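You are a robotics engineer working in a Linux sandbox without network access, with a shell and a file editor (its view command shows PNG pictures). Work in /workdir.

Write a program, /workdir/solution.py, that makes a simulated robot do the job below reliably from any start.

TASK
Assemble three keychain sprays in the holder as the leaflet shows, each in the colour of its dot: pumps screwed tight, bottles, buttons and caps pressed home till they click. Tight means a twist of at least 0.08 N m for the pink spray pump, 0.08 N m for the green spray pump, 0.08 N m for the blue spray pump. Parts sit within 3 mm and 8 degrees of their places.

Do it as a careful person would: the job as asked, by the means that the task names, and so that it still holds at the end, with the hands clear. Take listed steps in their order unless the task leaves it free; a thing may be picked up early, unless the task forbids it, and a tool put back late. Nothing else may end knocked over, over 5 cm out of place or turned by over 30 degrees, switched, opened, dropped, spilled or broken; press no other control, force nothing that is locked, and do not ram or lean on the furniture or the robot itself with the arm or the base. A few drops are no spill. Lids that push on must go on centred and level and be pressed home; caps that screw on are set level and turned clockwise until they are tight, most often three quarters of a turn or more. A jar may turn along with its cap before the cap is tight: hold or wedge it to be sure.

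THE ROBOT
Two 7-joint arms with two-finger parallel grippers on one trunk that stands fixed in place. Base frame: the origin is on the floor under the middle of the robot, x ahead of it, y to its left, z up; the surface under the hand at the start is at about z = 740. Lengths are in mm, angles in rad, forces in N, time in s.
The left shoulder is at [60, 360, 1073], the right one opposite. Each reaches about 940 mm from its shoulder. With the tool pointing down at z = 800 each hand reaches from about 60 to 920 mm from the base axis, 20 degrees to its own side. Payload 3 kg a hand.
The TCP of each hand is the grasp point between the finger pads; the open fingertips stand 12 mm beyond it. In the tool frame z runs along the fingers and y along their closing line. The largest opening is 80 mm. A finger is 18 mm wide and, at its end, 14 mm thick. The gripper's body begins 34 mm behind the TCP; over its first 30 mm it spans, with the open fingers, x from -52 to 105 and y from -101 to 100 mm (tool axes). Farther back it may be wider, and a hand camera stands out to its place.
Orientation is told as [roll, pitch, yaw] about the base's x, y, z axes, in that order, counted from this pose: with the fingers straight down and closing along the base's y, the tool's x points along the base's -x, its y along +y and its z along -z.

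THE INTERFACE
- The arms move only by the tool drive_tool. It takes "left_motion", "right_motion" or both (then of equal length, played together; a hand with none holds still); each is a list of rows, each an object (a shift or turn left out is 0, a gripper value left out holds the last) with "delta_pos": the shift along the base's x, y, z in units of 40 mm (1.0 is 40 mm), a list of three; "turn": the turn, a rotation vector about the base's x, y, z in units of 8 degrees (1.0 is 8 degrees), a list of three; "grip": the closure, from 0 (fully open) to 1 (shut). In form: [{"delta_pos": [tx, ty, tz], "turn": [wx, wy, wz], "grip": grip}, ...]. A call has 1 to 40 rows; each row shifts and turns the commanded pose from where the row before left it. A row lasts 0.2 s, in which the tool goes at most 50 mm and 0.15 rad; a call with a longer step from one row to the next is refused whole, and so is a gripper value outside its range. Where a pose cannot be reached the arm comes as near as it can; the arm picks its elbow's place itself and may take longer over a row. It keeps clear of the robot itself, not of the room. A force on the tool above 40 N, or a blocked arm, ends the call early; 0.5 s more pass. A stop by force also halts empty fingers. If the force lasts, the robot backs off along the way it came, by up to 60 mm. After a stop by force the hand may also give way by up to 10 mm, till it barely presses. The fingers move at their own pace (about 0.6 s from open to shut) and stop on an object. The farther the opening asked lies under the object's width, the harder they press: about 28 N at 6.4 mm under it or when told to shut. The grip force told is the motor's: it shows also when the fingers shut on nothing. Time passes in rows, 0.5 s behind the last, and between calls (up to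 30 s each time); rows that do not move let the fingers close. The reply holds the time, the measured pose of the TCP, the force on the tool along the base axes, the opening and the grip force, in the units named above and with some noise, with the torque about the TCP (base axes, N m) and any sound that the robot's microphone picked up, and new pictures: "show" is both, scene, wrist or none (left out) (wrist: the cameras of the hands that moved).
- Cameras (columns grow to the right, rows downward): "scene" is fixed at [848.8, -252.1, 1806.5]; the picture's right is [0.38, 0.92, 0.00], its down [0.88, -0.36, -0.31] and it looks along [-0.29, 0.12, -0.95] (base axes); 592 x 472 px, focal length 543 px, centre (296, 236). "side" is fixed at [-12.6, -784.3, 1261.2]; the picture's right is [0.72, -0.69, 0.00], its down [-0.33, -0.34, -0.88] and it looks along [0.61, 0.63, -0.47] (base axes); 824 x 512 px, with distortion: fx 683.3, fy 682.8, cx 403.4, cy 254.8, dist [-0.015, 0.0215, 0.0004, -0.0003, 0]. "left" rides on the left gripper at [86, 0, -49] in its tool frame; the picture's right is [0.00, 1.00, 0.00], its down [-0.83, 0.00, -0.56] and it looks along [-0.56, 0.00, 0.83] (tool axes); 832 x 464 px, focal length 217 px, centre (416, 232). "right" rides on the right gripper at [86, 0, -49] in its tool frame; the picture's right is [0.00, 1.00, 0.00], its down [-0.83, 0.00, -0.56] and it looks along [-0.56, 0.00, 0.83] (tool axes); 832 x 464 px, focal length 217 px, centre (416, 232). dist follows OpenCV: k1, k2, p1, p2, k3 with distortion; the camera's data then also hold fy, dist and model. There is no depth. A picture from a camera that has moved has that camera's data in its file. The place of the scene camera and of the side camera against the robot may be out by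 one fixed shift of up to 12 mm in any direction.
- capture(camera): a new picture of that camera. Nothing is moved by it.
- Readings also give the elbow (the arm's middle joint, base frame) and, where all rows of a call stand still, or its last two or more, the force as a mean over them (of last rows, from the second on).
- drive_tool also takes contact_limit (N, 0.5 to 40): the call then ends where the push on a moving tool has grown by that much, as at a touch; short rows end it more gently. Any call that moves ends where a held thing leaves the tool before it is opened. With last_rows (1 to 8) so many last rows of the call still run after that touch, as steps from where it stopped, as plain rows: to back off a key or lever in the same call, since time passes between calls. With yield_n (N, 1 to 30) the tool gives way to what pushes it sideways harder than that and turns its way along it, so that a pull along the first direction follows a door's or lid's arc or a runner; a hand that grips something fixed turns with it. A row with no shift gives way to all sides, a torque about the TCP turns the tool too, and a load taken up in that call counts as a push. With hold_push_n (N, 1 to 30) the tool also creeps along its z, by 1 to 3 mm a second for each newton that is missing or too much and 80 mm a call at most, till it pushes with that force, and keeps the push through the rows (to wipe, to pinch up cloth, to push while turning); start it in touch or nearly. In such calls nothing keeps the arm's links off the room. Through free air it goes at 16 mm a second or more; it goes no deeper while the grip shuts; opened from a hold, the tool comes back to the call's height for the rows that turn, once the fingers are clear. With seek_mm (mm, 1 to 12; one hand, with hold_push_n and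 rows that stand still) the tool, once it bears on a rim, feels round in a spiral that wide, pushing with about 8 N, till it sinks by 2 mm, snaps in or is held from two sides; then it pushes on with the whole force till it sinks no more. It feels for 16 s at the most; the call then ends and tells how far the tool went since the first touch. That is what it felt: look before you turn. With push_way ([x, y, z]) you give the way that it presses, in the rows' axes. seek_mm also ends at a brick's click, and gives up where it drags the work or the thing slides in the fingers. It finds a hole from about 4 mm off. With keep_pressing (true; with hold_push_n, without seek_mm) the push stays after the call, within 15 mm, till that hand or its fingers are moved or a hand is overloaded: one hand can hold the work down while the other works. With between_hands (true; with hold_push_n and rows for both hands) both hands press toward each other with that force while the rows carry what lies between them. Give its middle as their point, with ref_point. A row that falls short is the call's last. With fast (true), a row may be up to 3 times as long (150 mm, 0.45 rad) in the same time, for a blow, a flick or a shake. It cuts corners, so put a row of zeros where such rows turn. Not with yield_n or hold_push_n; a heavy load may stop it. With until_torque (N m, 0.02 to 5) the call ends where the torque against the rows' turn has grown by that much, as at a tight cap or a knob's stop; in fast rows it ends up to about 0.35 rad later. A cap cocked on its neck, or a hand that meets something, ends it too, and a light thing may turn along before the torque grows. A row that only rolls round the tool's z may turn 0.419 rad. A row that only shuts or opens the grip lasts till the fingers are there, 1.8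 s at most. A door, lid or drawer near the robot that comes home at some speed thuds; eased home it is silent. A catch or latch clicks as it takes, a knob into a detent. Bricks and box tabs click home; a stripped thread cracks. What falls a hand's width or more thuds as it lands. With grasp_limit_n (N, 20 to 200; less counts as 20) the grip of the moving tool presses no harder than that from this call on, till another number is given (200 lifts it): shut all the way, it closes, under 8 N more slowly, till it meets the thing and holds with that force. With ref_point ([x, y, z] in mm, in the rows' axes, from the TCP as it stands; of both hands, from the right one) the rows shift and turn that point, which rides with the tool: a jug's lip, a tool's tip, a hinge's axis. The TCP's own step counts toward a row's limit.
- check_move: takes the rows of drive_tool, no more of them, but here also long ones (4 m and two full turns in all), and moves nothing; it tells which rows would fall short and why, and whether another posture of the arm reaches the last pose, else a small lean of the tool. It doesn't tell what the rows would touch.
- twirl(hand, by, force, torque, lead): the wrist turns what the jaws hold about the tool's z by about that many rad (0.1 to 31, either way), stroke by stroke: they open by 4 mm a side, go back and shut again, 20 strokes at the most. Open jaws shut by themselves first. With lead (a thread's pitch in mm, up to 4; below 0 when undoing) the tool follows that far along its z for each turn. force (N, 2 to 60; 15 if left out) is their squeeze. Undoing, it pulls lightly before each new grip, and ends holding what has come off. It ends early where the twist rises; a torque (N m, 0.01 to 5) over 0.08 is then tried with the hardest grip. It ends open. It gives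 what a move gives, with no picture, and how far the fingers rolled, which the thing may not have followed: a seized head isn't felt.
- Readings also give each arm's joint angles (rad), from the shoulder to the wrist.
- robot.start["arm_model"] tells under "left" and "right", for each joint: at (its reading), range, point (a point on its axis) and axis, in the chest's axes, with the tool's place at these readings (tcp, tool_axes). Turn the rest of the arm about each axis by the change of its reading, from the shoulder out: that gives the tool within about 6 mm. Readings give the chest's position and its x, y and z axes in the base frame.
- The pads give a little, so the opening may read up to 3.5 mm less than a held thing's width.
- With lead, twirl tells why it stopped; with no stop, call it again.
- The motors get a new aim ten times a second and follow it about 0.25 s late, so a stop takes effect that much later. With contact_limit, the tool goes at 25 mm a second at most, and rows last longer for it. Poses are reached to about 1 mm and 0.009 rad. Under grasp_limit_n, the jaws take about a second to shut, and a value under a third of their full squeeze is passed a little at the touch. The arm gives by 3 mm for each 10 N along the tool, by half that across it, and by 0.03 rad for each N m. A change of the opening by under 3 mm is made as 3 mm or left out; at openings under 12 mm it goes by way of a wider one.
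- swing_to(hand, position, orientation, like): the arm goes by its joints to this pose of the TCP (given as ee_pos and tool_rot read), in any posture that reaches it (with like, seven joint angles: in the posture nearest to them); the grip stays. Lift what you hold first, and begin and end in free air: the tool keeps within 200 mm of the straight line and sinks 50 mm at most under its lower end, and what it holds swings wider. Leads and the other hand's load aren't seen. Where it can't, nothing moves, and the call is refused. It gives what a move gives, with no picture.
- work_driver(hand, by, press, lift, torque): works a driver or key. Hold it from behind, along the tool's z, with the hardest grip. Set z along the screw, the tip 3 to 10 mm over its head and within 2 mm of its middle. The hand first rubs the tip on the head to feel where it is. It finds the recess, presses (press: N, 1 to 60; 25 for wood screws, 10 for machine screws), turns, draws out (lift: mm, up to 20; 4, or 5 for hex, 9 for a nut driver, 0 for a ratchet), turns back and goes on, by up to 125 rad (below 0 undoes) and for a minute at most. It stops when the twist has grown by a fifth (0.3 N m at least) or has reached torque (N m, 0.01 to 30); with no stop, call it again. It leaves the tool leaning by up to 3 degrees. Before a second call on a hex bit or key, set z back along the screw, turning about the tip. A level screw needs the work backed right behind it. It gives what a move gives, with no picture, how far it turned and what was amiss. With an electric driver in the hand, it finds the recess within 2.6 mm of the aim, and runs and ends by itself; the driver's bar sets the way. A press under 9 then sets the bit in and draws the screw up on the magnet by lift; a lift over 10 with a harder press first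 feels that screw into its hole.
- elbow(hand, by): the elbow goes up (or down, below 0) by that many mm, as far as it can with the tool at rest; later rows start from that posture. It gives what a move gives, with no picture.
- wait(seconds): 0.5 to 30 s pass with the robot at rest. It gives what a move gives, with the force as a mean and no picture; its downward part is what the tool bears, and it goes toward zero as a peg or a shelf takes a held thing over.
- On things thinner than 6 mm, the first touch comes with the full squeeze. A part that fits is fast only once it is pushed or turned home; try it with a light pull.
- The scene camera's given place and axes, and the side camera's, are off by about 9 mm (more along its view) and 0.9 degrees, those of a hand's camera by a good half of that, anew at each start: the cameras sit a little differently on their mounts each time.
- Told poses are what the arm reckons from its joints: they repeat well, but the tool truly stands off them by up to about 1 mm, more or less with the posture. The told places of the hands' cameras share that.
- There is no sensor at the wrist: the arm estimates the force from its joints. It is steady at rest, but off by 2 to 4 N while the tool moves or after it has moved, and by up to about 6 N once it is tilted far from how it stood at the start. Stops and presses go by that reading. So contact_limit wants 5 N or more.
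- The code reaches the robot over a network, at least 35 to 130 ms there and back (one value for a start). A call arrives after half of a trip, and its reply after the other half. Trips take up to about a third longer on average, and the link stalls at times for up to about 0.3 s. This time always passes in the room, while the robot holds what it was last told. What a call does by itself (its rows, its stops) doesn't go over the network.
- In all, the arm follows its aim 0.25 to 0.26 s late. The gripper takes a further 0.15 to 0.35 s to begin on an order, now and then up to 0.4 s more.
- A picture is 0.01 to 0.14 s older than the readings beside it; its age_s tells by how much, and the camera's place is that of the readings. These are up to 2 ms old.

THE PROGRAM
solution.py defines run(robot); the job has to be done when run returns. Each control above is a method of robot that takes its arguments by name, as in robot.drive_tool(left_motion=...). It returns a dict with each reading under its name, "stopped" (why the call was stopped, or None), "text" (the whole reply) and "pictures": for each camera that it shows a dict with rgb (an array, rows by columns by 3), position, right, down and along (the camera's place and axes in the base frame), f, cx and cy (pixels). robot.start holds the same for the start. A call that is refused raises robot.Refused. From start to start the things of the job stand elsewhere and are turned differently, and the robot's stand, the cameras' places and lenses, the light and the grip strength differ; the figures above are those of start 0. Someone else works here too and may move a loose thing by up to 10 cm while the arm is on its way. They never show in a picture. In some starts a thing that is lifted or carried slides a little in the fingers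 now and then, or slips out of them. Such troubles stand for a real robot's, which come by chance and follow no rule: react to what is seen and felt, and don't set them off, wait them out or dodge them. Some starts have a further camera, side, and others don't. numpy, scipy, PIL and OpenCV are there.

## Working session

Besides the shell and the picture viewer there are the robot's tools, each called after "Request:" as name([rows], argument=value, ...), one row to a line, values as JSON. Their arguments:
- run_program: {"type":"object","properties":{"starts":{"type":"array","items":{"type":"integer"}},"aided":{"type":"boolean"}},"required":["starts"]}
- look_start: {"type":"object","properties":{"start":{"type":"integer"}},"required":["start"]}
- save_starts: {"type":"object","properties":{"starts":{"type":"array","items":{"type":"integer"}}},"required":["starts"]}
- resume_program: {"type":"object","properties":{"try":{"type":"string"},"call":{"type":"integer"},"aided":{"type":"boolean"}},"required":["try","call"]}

Start 0 reads:
time_s: 0.0
left_ee_pos: [498.8, 142.3, 1006.4]
left_tool_rot: [0.0, 0.0, 0.0]
left_contact_force: [0.0, 0.0, 0.0]
left_ft_torque: [0.0, 0.0, 0.0]
left_grip_width: 80.0
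left_gripper_force: 0.0
left_joint angles: [0.367, -0.091, 0.094, 2.354, 0.01, 0.88, 0.452]
left_elbow: [107.0, 334.1, 1395.0]
right_ee_pos: [448.0, -276.1, 1096.6]
right_tool_rot: [0.0, 0.0, 0.0]
right_contact_force: [0.0, 0.0, 0.0]
right_ft_torque: [0.0, 0.0, 0.0]
right_grip_width: 80.0
right_gripper_force: 0.1
right_joint angles: [0.103, -0.485, 0.099, 2.491, 0.051, 1.136, 0.169]
right_elbow: [-15.1, -359.0, 1390.9]
chest position: [-0.0, 0.1, 1072.9]
chest axes: [[1.0, 0.0, 0.0], [0.0, 1.0, 0.0], [0.0, 0.0, 1.0]]
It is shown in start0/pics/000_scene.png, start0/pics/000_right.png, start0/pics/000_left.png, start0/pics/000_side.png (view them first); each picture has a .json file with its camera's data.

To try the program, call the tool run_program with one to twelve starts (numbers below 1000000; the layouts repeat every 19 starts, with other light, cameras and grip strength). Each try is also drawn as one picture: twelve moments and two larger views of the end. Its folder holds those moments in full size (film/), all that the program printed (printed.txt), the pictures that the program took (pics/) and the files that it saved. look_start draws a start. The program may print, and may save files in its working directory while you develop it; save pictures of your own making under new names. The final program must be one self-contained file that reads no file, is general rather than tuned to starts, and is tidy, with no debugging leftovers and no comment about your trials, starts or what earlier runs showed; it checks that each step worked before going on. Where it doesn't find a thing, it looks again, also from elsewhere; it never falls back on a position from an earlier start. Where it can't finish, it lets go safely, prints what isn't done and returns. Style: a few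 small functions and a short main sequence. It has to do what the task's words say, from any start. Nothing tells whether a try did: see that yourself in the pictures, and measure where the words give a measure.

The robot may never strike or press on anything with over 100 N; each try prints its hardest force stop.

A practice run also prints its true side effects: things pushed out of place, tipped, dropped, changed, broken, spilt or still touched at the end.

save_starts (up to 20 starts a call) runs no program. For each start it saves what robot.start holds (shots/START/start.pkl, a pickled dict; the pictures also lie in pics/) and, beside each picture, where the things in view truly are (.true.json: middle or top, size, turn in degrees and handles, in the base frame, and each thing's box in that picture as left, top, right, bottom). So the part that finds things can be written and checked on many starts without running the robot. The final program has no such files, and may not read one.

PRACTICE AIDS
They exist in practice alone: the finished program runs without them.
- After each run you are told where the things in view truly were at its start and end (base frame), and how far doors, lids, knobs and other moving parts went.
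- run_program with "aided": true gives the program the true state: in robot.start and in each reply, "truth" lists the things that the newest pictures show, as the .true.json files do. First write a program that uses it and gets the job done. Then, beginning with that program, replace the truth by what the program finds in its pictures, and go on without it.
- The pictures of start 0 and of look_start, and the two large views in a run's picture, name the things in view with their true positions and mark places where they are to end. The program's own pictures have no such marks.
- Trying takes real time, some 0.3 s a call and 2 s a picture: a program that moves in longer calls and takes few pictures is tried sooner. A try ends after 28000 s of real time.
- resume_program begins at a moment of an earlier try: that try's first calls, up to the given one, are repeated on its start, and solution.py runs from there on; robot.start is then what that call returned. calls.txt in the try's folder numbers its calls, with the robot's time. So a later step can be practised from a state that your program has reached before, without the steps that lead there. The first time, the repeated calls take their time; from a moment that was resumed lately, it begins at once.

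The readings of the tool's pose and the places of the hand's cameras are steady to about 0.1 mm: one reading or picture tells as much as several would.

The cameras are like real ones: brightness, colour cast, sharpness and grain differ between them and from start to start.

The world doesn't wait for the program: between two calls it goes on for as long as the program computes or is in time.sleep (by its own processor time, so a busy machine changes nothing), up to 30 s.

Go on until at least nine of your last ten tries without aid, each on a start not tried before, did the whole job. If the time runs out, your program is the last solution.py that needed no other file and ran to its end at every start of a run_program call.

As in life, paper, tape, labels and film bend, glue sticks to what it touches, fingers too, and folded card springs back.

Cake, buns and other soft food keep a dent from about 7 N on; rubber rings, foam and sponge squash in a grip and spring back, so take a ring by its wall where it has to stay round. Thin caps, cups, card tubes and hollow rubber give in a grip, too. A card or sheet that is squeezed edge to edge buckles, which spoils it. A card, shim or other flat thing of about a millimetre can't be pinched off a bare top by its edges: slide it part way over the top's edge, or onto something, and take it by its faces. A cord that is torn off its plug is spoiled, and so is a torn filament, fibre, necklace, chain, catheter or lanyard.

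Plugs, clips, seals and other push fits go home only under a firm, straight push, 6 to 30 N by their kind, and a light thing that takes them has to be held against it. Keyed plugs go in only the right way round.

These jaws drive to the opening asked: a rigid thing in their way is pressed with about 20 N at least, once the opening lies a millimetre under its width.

```bash
cd /workdir; ls -laR . | head -50; cat start0/pics/*.json; nproc; free -g; python3 -c "import cv2, scipy, numpy; print(cv2.__version__, scipy.__version__, numpy.__version__)"; pip list 2>/dev/null
```

```text
.:
total 16
drwxr-xr-x  4 agent agent 4096 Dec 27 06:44 .
drwxr-xr-x 22 root  root  4096 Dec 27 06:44 ..
drwxr-xr-x  2 agent agent 4096 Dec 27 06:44 pics
drwxr-xr-x  3 agent agent 4096 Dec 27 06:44 start0

./pics:
total 8
drwxr-xr-x 2 agent agent 4096 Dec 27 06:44 .
drwxr-xr-x 4 agent agent 4096 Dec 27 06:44 ..

./start0:
total 12
drwxr-xr-x 3 agent agent 4096 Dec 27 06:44 .
drwxr-xr-x 4 agent agent 4096 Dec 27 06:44 ..
drwxr-xr-x 2 agent agent 4096 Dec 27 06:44 pics

./start0/pics:
total 2016
drwxr-xr-x 2 agent agent   4096 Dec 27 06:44 .
drwxr-xr-x 3 agent agent   4096 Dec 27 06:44 ..
-rw-r--r-- 1 agent agent    195 Jan  1  1970 000_left.json
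-rw-r--r-- 1 agent agent 439881 Jan  1  1970 000_left.png
-rw-r--r-- 1 agent agent    195 Jan  1  1970 000_right.json
-rw-r--r-- 1 agent agent 624138 Jan  1  1970 000_right.png
-rw-r--r-- 1 agent agent    195 Jan  1  1970 000_scene.json
-rw-r--r-- 1 agent agent 422820 Jan  1  1970 000_scene.png
-rw-r--r-- 1 agent agent    273 Jan  1  1970 000_side.json
-rw-r--r-- 1 agent agent 542988 Jan  1  1970 000_side.png
{"position": [413.3, 143.3, 1055.4], "right": [0.0016, 1.0, -0.0005], "down": [0.8284, -0.0011, 0.5602], "along": [0.5602, -0.0012, -0.8284], "f": 216.9, "cx": 416.0, "cy": 232.0, "age_s": 0.088}{"position": [362.7, -276.7, 1145.2], "right": [0.0004, 1.0, -0.0008], "down": [0.8282, 0.0001, 0.5605], "along": [0.5605, -0.0009, -0.8282], "f": 216.9, "cx": 416.0, "cy": 232.0, "age_s": 0.107}{"position": [848.8, -252.1, 1806.5], "right": [0.3812, 0.9245, 0.0], "down": [0.8779, -0.362, -0.3135], "along": [-0.2898, 0.1195, -0.9496], "f": 543.2, "cx": 296.0, "cy": 236.0, "age_s": 0.108}{"position": [-12.6, -784.3, 1261.2], "right": [0.719, -0.695, 0.0], "down": [-0.3292, -0.3405, -0.8807], "along": [0.6121, 0.6332, -0.4736], "f": 683.3, "cx": 403.4, "cy": 254.8, "fy": 682.8, "dist": [-0.015, 0.0215, 0.0004, -0.0003, 0], "model": "radial", "age_s": 0.094}2
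               total        used        free      shared  buff/cache   available
Mem:               3           0           3           0           0           3
Swap:              0           0           0
4.12.0 1.16.1 2.3.5
```

View /workdir/start0/pics/000_scene.png

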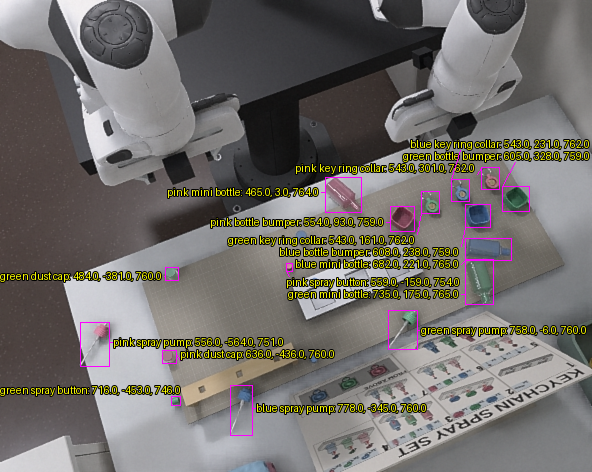

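View /workdir/start0/pics/000_right.png

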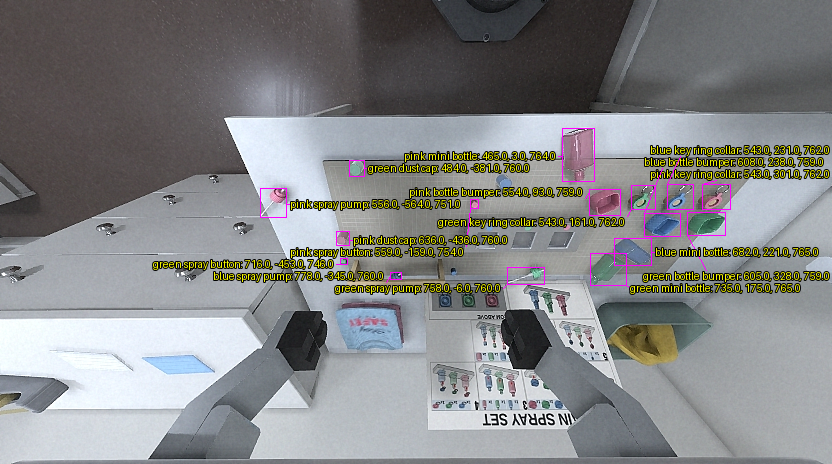

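View /workdir/start0/pics/000_left.png

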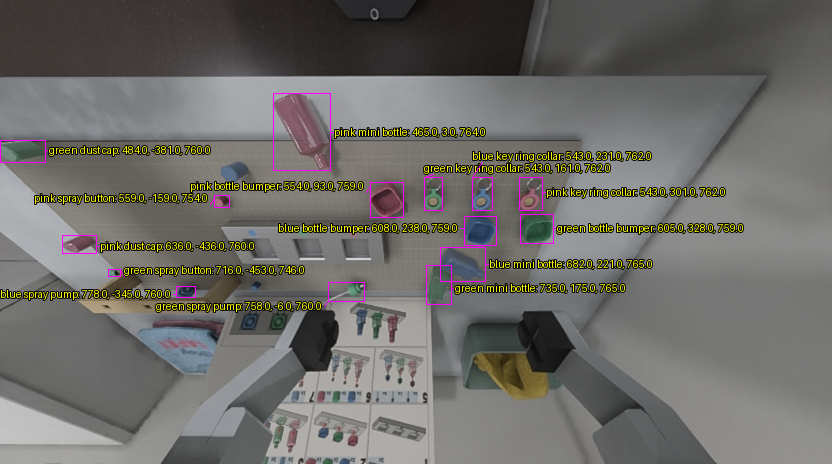

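View /workdir/start0/pics/000_side.png

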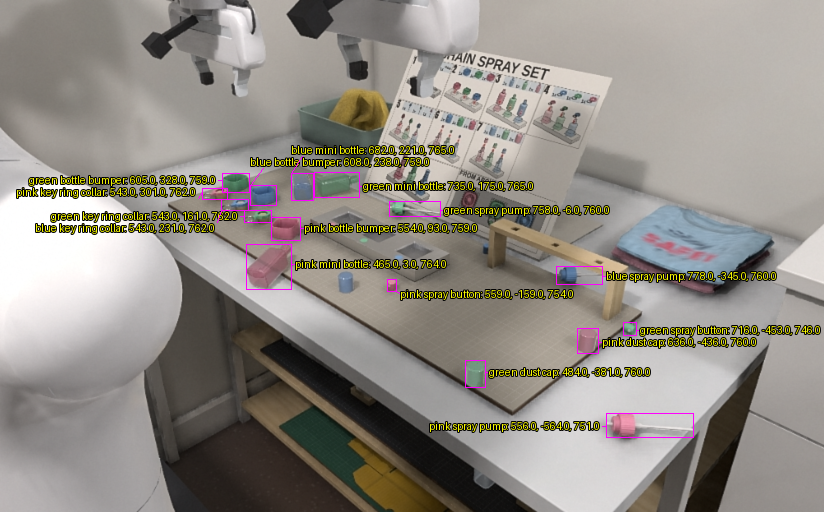

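Request:
save_starts(starts=[0,1,2,3,4,5,6,7,8,9,10,11,12,13,14,15,16,17,18])

```text
shots/0: start.pkl, pics/000_scene.true.json, pics/000_right.true.json, pics/000_left.true.json, pics/000_side.true.json
shots/1: start.pkl, pics/000_scene.true.json, pics/000_right.true.json, pics/000_left.true.json, pics/000_side.true.json
shots/2: start.pkl, pics/000_scene.true.json, pics/000_right.true.json, pics/000_left.true.json, pics/000_side.true.json
shots/3: start.pkl, pics/000_scene.true.json, pics/000_right.true.json, pics/000_left.true.json, pics/000_side.true.json
shots/4: start.pkl, pics/000_scene.true.json, pics/000_right.true.json, pics/000_left.true.json, pics/000_side.true.json
shots/5: start.pkl, pics/000_scene.true.json, pics/000_right.true.json, pics/000_left.true.json, pics/000_side.true.json
shots/6: start.pkl, pics/000_scene.true.json, pics/000_right.true.json, pics/000_left.true.json, pics/000_side.true.json
shots/7: start.pkl, pics/000_scene.true.json, pics/000_right.true.json, pics/000_left.true.json, pics/000_side.true.json
shots/8: start.pkl, pics/000_scene.true.json, pics/000_right.true.json, pics/000_left.true.json, pics/000_side.true.json
shots/9: start.pkl, pics/000_scene.true.json, pics/000_right.true.json, pics/000_left.true.json, pics/000_side.true.json
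shots/10: start.pkl, pics/000_scene.true.json, pics/000_right.true.json, pics/000_left.true.json, pics/000_side.true.json
shots/11: start.pkl, pics/000_scene.true.json, pics/000_right.true.json, pics/000_left.true.json, pics/000_side.true.json
shots/12: start.pkl, pics/000_scene.true.json, pics/000_right.true.json, pics/000_left.true.json, pics/000_side.true.json
shots/13: start.pkl, pics/000_scene.true.json, pics/000_right.true.json, pics/000_left.true.json, pics/000_side.true.json
shots/14: start.pkl, pics/000_scene.true.json, pics/000_right.true.json, pics/000_left.true.json, pics/000_side.true.json
shots/15: start.pkl, pics/000_scene.true.json, pics/000_right.true.json, pics/000_left.true.json, pics/000_side.true.json
shots/16: start.pkl, pics/000_scene.true.json, pics/000_right.true.json, pics/000_left.true.json, pics/000_side.true.json
shots/17: start.pkl, pics/000_scene.true.json, pics/000_right.true.json, pics/000_left.true.json, pics/000_side.true.json
shots/18: start.pkl, pics/000_scene.true.json, pics/000_right.true.json, pics/000_left.true.json, pics/000_side.true.json
```

```bash
cd /workdir; ls -R shots/0; for f in shots/0/pics/*.true.json; do echo $f; cat $f; echo; done | cut -c1-6000; python3 -c "
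import pickle
d=pickle.load(open('shots/0/start.pkl','rb'))
for k,v in d.items():
    if k=='pictures':
        for c,p in v.items(): print(c,{a:(b if a!='rgb' else b.shape) for a,b in p.items()})
    else: print(k,v)
"
```

```text
shots/0:
pics
start.pkl

shots/0/pics:
000_left.json
000_left.png
000_left.true.json
000_right.json
000_right.png
000_right.true.json
000_scene.json
000_scene.png
000_scene.true.json
000_side.json
000_side.png
000_side.true.json
shots/0/pics/000_left.true.json
{"time_s": 0.0, "things": [{"name": "pink bottle bumper", "centre": [554.0, 93.0, 759.0], "size": [40.0, 40.0, 22.0], "yaw": -150.0, "tilt": 0, "foot_top_z": [748.0, 770.0], "box": [370, 182, 403, 217]}, {"name": "pink key ring collar", "centre": [543.0, 301.0, 762.0], "size": [50.0, 26.0, 5.0], "yaw": 180.0, "tilt": 0, "foot_top_z": [760.0, 765.0], "box": [519, 177, 542, 210]}, {"name": "green bottle bumper", "centre": [605.0, 328.0, 759.0], "size": [40.0, 40.0, 22.0], "yaw": -78.0, "tilt": 0, "foot_top_z": [748.0, 770.0], "box": [520, 214, 553, 243]}, {"name": "green key ring collar", "centre": [543.0, 161.0, 762.0], "size": [50.0, 26.0, 5.0], "yaw": -180.0, "tilt": 0, "foot_top_z": [760.0, 765.0], "box": [424, 177, 442, 210]}, {"name": "blue bottle bumper", "centre": [608.0, 238.0, 759.0], "size": [40.0, 40.0, 22.0], "yaw": -13.0, "tilt": 0, "foot_top_z": [748.0, 770.0], "box": [464, 216, 496, 245]}, {"name": "blue key ring collar", "centre": [543.0, 231.0, 762.0], "size": [50.0, 26.0, 5.0], "yaw": 180.0, "tilt": 0, "foot_top_z": [760.0, 765.0], "box": [472, 177, 492, 210]}, {"name": "pink mini bottle", "centre": [465.0, 3.0, 764.0], "size": [34.0, 34.0, 83.0], "yaw": -180.0, "tilt": 81, "foot_top_z": [739.0, 788.0], "box": [273, 93, 330, 170]}, {"name": "pink spray pump", "centre":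 [556.0, -564.0, 751.0], "size": [24.0, 24.0, 92.0], "yaw": -139.0, "tilt": 89, "foot_top_z": [734.0, 769.0]}, {"name": "pink spray button", "centre": [559.0, -159.0, 754.0], "size": [13.0, 13.0, 13.0], "yaw": -73.0, "tilt": 0, "foot_top_z": [748.0, 761.0], "box": [214, 195, 229, 207]}, {"name": "pink dust cap", "centre": [636.0, -436.0, 760.0], "size": [22.0, 22.0, 24.0], "yaw": 125.0, "tilt": 0, "foot_top_z": [748.0, 772.0], "box": [62, 235, 96, 253]}, {"name": "green mini bottle", "centre": [735.0, 175.0, 765.0], "size": [34.0, 34.0, 83.0], "yaw": -11.0, "tilt": 90, "foot_top_z": [748.0, 782.0], "box": [426, 265, 451, 304]}, {"name": "green spray pump", "centre": [758.0, -6.0, 760.0], "size": [24.0, 24.0, 92.0], "yaw": -66.0, "tilt": 90, "foot_top_z": [748.0, 772.0], "box": [328, 282, 364, 301]}, {"name": "green spray button", "centre": [716.0, -453.0, 746.0], "size": [13.0, 13.0, 13.0], "yaw": 178.0, "tilt": 90, "foot_top_z": [738.0, 754.0], "box": [108, 269, 120, 276]}, {"name": "green dust cap", "centre": [484.0, -381.0, 760.0], "size": [22.0, 22.0, 24.0], "yaw": 144.0, "tilt": 0, "foot_top_z": [748.0, 772.0], "box": [0, 140, 45, 162]}, {"name": "blue mini bottle", "centre": [682.0, 221.0, 765.0], "size": [34.0, 34.0, 83.0], "yaw": 57.0, "tilt": 90, "foot_top_z": [748.0, 782.0], "box": [440, 247, 485, 281]}, {"name": "blue spray pump", "centre": [778.0, -345.0, 760.0], "size": [24.0, 24.0, 92.0], "yaw": -47.0, "tilt": 90, "foot_top_z": [748.0, 772.0], "box": [176, 286, 195, 297]}]}
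shots/0/pics/000_right.true.json
{"time_s": 0.0, "things": [{"name": "pink bottle bumper", "centre": [554.0, 93.0, 759.0], "size": [40.0, 40.0, 22.0], "yaw": -150.0, "tilt": 0, "foot_top_z": [748.0, 770.0], "box": [589, 189, 620, 215]}, {"name": "pink key ring collar", "centre": [543.0, 301.0, 762.0], "size": [50.0, 26.0, 5.0], "yaw": 180.0, "tilt": 0, "foot_top_z": [760.0, 765.0], "box": [702, 184, 730, 209]}, {"name": "green bottle bumper", "centre": [605.0, 328.0, 759.0], "size": [40.0, 40.0, 22.0], "yaw": -78.0, "tilt": 0, "foot_top_z": [748.0, 770.0], "box": [687, 212, 725, 235]}, {"name": "green key ring collar", "centre": [543.0, 161.0, 762.0], "size": [50.0, 26.0, 5.0], "yaw": -180.0, "tilt": 0, "foot_top_z": [760.0, 765.0], "box": [631, 185, 655, 209]}, {"name": "blue bottle bumper", "centre": [608.0, 238.0, 759.0], "size": [40.0, 40.0, 22.0], "yaw": -13.0, "tilt": 0, "foot_top_z": [748.0, 770.0], "box": [644, 213, 680, 236]}, {"name": "blue key ring collar", "centre": [543.0, 231.0, 762.0], "size": [50.0, 26.0, 5.0], "yaw": 180.0, "tilt": 0, "foot_top_z": [760.0, 765.0], "box": [667, 184, 693, 209]}, {"name": "pink mini bottle", "centre": [465.0, 3.0, 764.0], "size": [34.0, 34.0, 83.0], "yaw": -180.0, "tilt": 81, "foot_top_z": [739.0, 788.0], "box": [562, 128, 594, 181]}, {"name": "pink spray pump", "centre": [556.0, -564.0, 751.0], "size": [24.0, 24.0, 92.0], "yaw": -139.0, "tilt": 89, "foot_top_z": [734.0, 769.0], "box": [260, 188, 286, 217]}, {"name": "pink spray button", "centre": [559.0, -159.0, 754.0], "size": [13.0, 13.0, 13.0], "yaw": -73.0, "tilt": 0, "foot_top_z": [748.0, 761.0], "box": [470, 199, 478, 208]}, {"name": "pink dust cap", "centre": [636.0, -436.0, 760.0], "size": [22.0, 22.0, 24.0], "yaw": 125.0, "tilt": 0, "foot_top_z": [748.0, 772.0], "box":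 [336, 231, 349, 245]}, {"name": "green mini bottle", "centre": [735.0, 175.0, 765.0], "size": [34.0, 34.0, 83.0], "yaw": -11.0, "tilt": 90, "foot_top_z": [748.0, 782.0], "box": [590, 253, 626, 285]}, {"name": "green spray pump", "centre": [758.0, -6.0, 760.0], "size": [24.0, 24.0, 92.0], "yaw": -66.0, "tilt": 90, "foot_top_z": [748.0, 772.0], "box": [507, 267, 544, 284]}, {"name": "green spray button", "centre": [716.0, -453.0, 746.0], "size": [13.0, 13.0, 13.0], "yaw": 178.0, "tilt": 90, "foot_top_z": [738.0, 754.0], "box": [340, 258, 347, 264]}, {"name": "green dust cap", "centre": [484.0, -381.0, 760.0], "size": [22.0, 22.0, 24.0], "yaw": 144.0, "tilt": 0, "foot_top_z": [748.0, 772.0], "box": [349, 160, 364, 176]}, {"name": "blue mini bottle", "centre": [682.0, 221.0, 765.0], "size": [34.0, 34.0, 83.0], "yaw": 57.0, "tilt": 90, "foot_top_z": [748.0, 782.0], "box": [614, 238, 651, 265]}, {"name": "blue spray pump", "centre": [778.0, -345.0, 760.0], "size": [24.0, 24.0, 92.0], "yaw": -47.0, "tilt": 90, "foot_top_z": [748.0, 772.0], "box": [390, 272, 401, 279]}]}
shots/0/pics/000_scene.true.json
{"time_s": 0.0, "things": [{"name": "pink bottle bumper", "centre": [554.0, 93.0, 759.0], "size": [40.0, 40.0, 22.0], "yaw": -150.0, "tilt": 0, "foot_top_z": [748.0, 770.0], "box": [390, 206, 414, 231]}, {"name": "pink key ring collar", "centre": [543.0, 301.0, 762.0], "size": [50.0, 26.0, 5.0], "yaw": 180.0, "tilt": 0, "foot_top_z": [760.0, 765.0], "box": [481, 167, 499, 189]}, {"name": "green bottle bumper", "centre": [605.0, 328.0, 759.0], "size": [40.0, 40.0, 22.0], "yaw": -78.0, "tilt": 0, "foot_top_z": [748.0, 770.0], "box": [502, 186, 529, 211]}, {"name": "green key ring collar", "centre": [543.0, 161.0, 762.0], "size": [50.0, 26.0, 5.0], "yaw": -180.0, "tilt": 0, "foot_top_z":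 [760.0, 765.0], "box": [421, 191, 439, 213]}, {"name": "blue bottle bumper", "centre": [608.0, 238.0, 759.0], "size": [40.0, 40.0, 22.0], "yaw": -13.0, "tilt": 0, "foot_top_z": [748.0, 770.0], "box": [465, 204, 490, 227]}, {"name": "blue key ring collar", "centre": [543.0, 231.0, 762.0], "size": [50.0, 26.0, 5.0], "yaw": 180.0, "tilt": 0, "foot_top_z": [760.0, 765.0], "box": [451, 179, 469, 201]}, {"name": "pink mini bottle", "centre": [465.0, 3.0, 764.0], "size": [34.0, 34.0, 83.0], "yaw": -180.0, "tilt": 81, "foot_top_z": [739.0, 788.0], "box": [325, 177, 361, 212]}, {"name": "pink spray pump", "centre": [556.0, -564.0, 751.0], "size": [24.0, 24.0, 92.0], "yaw": -139.0, "tilt": 89, "foot_top_z": [734.0, 769.0], "box": [80, 322, 109, 366]}, {"name": "pink spray button", "centre": [559.0, -159.0, 754.0], "size": [13.0, 13.0, 13.0], "yaw": -73.0, "tilt": 0, "foot_top_z": [748.0, 761.0], "box": [286, 263, 292, 271]}, {"name": "pink dust cap", "centre": [636.0, -436.0, 760.0], "size": [22.0, 22.0, 24.0], "yaw": 125.0, "tilt": 0, "foot_top_z": [748.0, 772.0], "box": [162, 350, 176, 363]}, {"name": "green mini bottle", "centre": [735.0, 175.0, 765.0], "size": [34.0, 34.0, 83.0], "yaw": -11.0, "tilt": 90, "foot_top_z": [748.0, 782.0], "box": [465, 259, 493, 304]}, {"name": "green spray pump", "centre": [758.0, -6.0, 760.0], "size": [24.0, 24.0, 92.0], "yaw": -66.0, "tilt": 90, "foot_top_z": [748.0, 772.0], "box": [388, 310, 417, 349]}, {"name": "green spray button", "centre": [716.0, -453.0, 746.0], "size": [13.0, 13.0, 13.0], "yaw": 178.0, "tilt": 90, "foot_top_z": [738.0, 754.0], "box": [171, 396, 180, 405]}, {"name": "green dust cap", "centre": [484.0, -381.0, 760.0], "size": [22.0, 22.0, 24.0], "yaw": 144.0, "tilt": 0, "foot_top_z": [748.0, 772.0], "box": [165, 267, 178,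 280]}, {"name": "blue mini bottle", "centre": [682.0, 221.0, 765.0], "size": [34.0, 34.0, 83.0], "yaw": 57.0, "tilt": 90, "foot_top_z": [748.0, 782.0], "box": [465, 238, 511, 260]}, {"name": "blue spray pump", "centre": [778.0, -345.0, 760.0], "size": [24.0, 24.0, 92.0], "yaw": -47.0, "tilt": 90, "foot_top_z": [748.0, 772.0], "box": [230, 385, 252, 435]}]}
shots/0/pics/000_side.true.json
{"time_s": 0.0, "things": [{"name": "pink bottle bumper", "centre": [554.0, 93.0, 759.0], "size": [40.0, 40.0, 22.0], "yaw": -150.0, "tilt": 0, "foot_top_z": [748.0, 770.0], "box": [271, 217, 300, 240]}, {"name": "pink key ring collar", "centre": [543.0, 301.0, 762.0], "size": [50.0, 26.0, 5.0], "yaw": 180.0, "tilt": 0, "foot_top_z": [760.0, 765.0], "box": [202, 188, 227, 199]}, {"name": "green bottle bumper", "centre": [605.0, 328.0, 759.0], "size": [40.0, 40.0, 22.0], "yaw": -78.0, "tilt": 0, "foot_top_z": [748.0, 770.0], "box": [222, 173, 249, 192]}, {"name": "green key ring collar", "centre": [543.0, 161.0, 762.0], "size": [50.0, 26.0, 5.0], "yaw": -180.0, "tilt": 0, "foot_top_z": [760.0, 765.0], "box": [244, 210, 271, 222]}, {"name": "blue bottle bumper", "centre": [608.0, 238.0, 759.0], "size": [40.0, 40.0, 22.0], "yaw": -13.0, "tilt": 0, "foot_top_z": [748.0, 770.0], "box": [250, 185, 276, 205]}, {"name": "blue key ring collar", "centre": [543.0, 231.0, 762.0], "size": [50.0, 26.0, 5.0], "yaw": 180.0, "tilt": 0, "foot_top_z": [760.0, 765.0], "box": [221, 199, 248, 210]}, {"name": "pink mini bottle", "centre": [465.0, 3.0, 764.0], "size": [34.0, 34.0, 83.0], "yaw": -180.0, "tilt": 81, "foot_top_z": [739.0, 788.0], "box": [246, 244, 291, 289]}, {"name": "pink spray pump", "centre": [556.0, -564.0, 751.0], "size": [24.0, 24.0, 92.0], "yaw": -139.0, "tilt": 89, "foot_top_z": [734.0,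 769.0], "box": [606, 413, 693, 437]}, {"name": "pink spray button", "centre": [559.0, -159.0, 754.0], "size": [13.0, 13.0, 13.0], "yaw": -73.0, "tilt": 0, "foot_top_z": [748.0, 761.0], "box": [387, 279, 396, 291]}, {"name": "pink dust cap", "centre": [636.0, -436.0, 760.0], "size": [22.0, 22.0, 24.0], "yaw": 125.0, "tilt": 0, "foot_top_z": [748.0, 772.0], "box": [577, 328, 598, 353]}, {"name": "green mini bottle", "centre": [735.0, 175.0, 765.0], "size": [34.0, 34.0, 83.0], "yaw": -11.0, "tilt": 90, "foot_top_z": [748.0, 782.0], "box": [314, 172, 359, 197]}, {"name": "green spray pump", "centre": [758.0, -6.0, 760.0], "size": [24.0, 24.0, 92.0], "yaw": -66.0, "tilt": 90, "foot_top_z": [748.0, 772.0], "box": [389, 201, 440, 216]}, {"name": "green spray button", "centre": [716.0, -453.0, 746.0], "size": [13.0, 13.0, 13.0], "yaw": 178.0, "tilt": 90, "foot_top_z": [738.0, 754.0], "box": [623, 322, 636, 335]}, {"name": "green dust cap", "centre": [484.0, -381.0, 760.0], "size": [22.0, 22.0, 24.0], "yaw": 144.0, "tilt": 0, "foot_top_z": [748.0, 772.0], "box": [465, 360, 485, 387]}, {"name": "blue mini bottle", "centre": [682.0, 221.0, 765.0], "size": [34.0, 34.0, 83.0], "yaw": 57.0, "tilt": 90, "foot_top_z": [748.0, 782.0], "box": [291, 173, 313, 200]}, {"name": "blue spray pump", "centre": [778.0, -345.0, 760.0], "size": [24.0, 24.0, 92.0], "yaw": -47.0, "tilt": 90, "foot_top_z": [748.0, 772.0], "box": [556, 266, 602, 284]}]}
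stopped None
text time_s: 0.0
left_ee_pos: [498.8, 142.3, 1006.4]
left_tool_rot: [0.0, 0.0, 0.0]
left_contact_force: [0.0, 0.0, 0.0]
left_ft_torque: [0.0, 0.0, 0.0]
left_grip_width: 80.0
left_gripper_force: 0.0
left_joint angles: [0.367, -0.091, 0.094, 2.354, 0.01, 0.88, 0.452]
left_elbow: [107.0, 334.1, 1395.0]
right_ee_pos: [448.0, -276.1, 1096.6]
right_tool_rot: [0.0, 0.0, 0.0]
right_contact_force: [0.0, 0.0, 0.0]
right_ft_torque: [0.0, 0.0, 0.0]
right_grip_width: 80.0
right_gripper_force: 0.1
right_joint angles: [0.103, -0.485, 0.099, 2.491, 0.051, 1.136, 0.169]
right_elbow: [-15.1, -359.0, 1390.9]
chest position: [-0.0, 0.1, 1072.9]
chest axes: [[1.0, 0.0, 0.0], [0.0, 1.0, 0.0], [0.0, 0.0, 1.0]]
time_s 0.0
left_ee_pos [498.8, 142.3, 1006.4]
left_tool_rot [0.0, 0.0, 0.0]
left_contact_force [0.0, 0.0, 0.0]
left_ft_torque [0.0, 0.0, 0.0]
left_grip_width 80.0
left_gripper_force 0.0
left_joint angles [0.367, -0.091, 0.094, 2.354, 0.01, 0.88, 0.452]
left_elbow [107.0, 334.1, 1395.0]
right_ee_pos [448.0, -276.1, 1096.6]
right_tool_rot [0.0, 0.0, 0.0]
right_contact_force [0.0, 0.0, 0.0]
right_ft_torque [0.0, 0.0, 0.0]
right_grip_width 80.0
right_gripper_force 0.1
right_joint angles [0.103, -0.485, 0.099, 2.491, 0.051, 1.136, 0.169]
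right_elbow [-15.1, -359.0, 1390.9]
chest position [-0.0, 0.1, 1072.9]
chest axes [[1.0, 0.0, 0.0], [0.0, 1.0, 0.0], [0.0, 0.0, 1.0]]
scene {'position': array([ 848.8, -252.1, 1806.5]), 'right': array([0.3812, 0.9245, 0.    ]), 'down': array([ 0.8779, -0.362 , -0.3135]), 'along': array([-0.2898,  0.1195, -0.9496]), 'f': 543.2, 'cx': 296.0, 'cy': 236.0, 'age_s': 0.108, 'rgb': (472, 592, 3)}
right {'position': array([ 362.7, -276.7, 1145.2]), 'right': array([ 4.e-04,  1.e+00, -8.e-04]), 'down': array([8.282e-01, 1.000e-04, 5.605e-01]), 'along': array([ 0.5605, -0.0009, -0.8282]), 'f': 216.9, 'cx': 416.0, 'cy': 232.0, 'age_s': 0.107, 'rgb': (464, 832, 3)}
left {'position': array([ 413.3,  143.3, 1055.4]), 'right': array([ 1.6e-03,  1.0e+00, -5.0e-04]), 'down': array([ 0.8284, -0.0011,  0.5602]), 'along': array([ 0.5602, -0.0012, -0.8284]), 'f': 216.9, 'cx': 416.0, 'cy': 232.0, 'age_s': 0.088, 'rgb': (464, 832, 3)}
side {'position': array([ -12.6, -784.3, 1261.2]), 'right': array([ 0.719, -0.695,  0.   ]), 'down': array([-0.3292, -0.3405, -0.8807]), 'along': array([ 0.6121,  0.6332, -0.4736]), 'f': 683.3, 'cx': 403.4, 'cy': 254.8, 'fy': 682.8, 'dist': array([-0.015 ,  0.0215,  0.0004, -0.0003,  0.    ]), 'model': 'radial', 'age_s': 0.094, 'rgb': (512, 824, 3)}
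arm_model {'left': {'at': [0.36617, -0.09058, 0.09372, 2.35358, 0.011, 0.87895, 0.45204], 'range': [[-2.86234, 2.86234], [-1.72788, 1.72788], [-2.86234, 2.86234], [0.10472, 3.03687], [-2.86234, 2.86234], [-0.57596, 3.12414], [-3.64774, 2.07694]], 'point': [[60.0, 360.0, 0.0], [60.0, 360.0, 0.0], [33.3, 370.2, 314.7], [106.9, 333.7, 322.1], [419.7, 180.7, 140.4], [419.7, 180.7, 140.4], [498.7, 142.2, 33.4]], 'axis': [[0.0, 0.0, -1.0], [0.3581, 0.9337, 0.0], [0.0845, -0.0324, -0.9959], [0.4436, 0.8962, 0.0085], [-0.6921, 0.3365, 0.6385], [0.4373, 0.8993, 0.0], [0.0007, -0.0003, 1.0]], 'slides': [False, False, False, False, False, False, False], 'tcp': [498.7, 142.3, -66.6], 'tool_axes': [[-1.0, 0.0006, 0.0007], [0.0006, 1.0, 0.0003], [-0.0007, 0.0003, -1.0]]}, 'right': {'at': [0.10228, -0.48573, 0.09983, 2.48989, 0.05131, 1.13638, 0.16842], 'range': [[-2.86234, 2.86234], [-1.72788, 1.72788], [-2.86234, 2.86234], [0.10472, 3.03687], [-2.86234, 2.86234], [-0.57596, 3.12414], [-3.64774, 2.07694]], 'point': [[60.0, -360.0, 0.0], [60.0, -360.0, 0.0], [-86.8, -375.1, 279.4], [-15.4, -359.5, 317.8], [361.4, -290.9, 230.7], [361.4, -290.9, 230.7], [448.1, -276.1, 123.7]], 'axis': [[0.0, 0.0, 1.0], [-0.102, 0.9948, 0.0], [-0.4645, -0.0476, 0.8843], [-0.1892, 0.9808, -0.0465], [0.894, 0.1525, -0.4213], [-0.1682, 0.9858, 0.0], [-0.0004, -0.0001, -1.0]], 'slides': [False, False, False, False, False, False, False], 'tcp': [448.1, -276.1, 23.7], 'tool_axes': [[-1.0, -0.0005, 0.0004], [-0.0005, 1.0, -0.0001], [-0.0004, -0.0001, -1.0]]}}
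```

```bash
cd /workdir; mkdir -p v; python3 -c "
import cv2
for c in ['side','right','left','scene']:
    im=cv2.imread(f'shots/0/pics/000_{c}.png')
    cv2.imwrite(f'v/s0_{c}.png',cv2.resize(im,None,fx=2,fy=2,interpolation=cv2.INTER_CUBIC))
"
```

```text
(no output)
```

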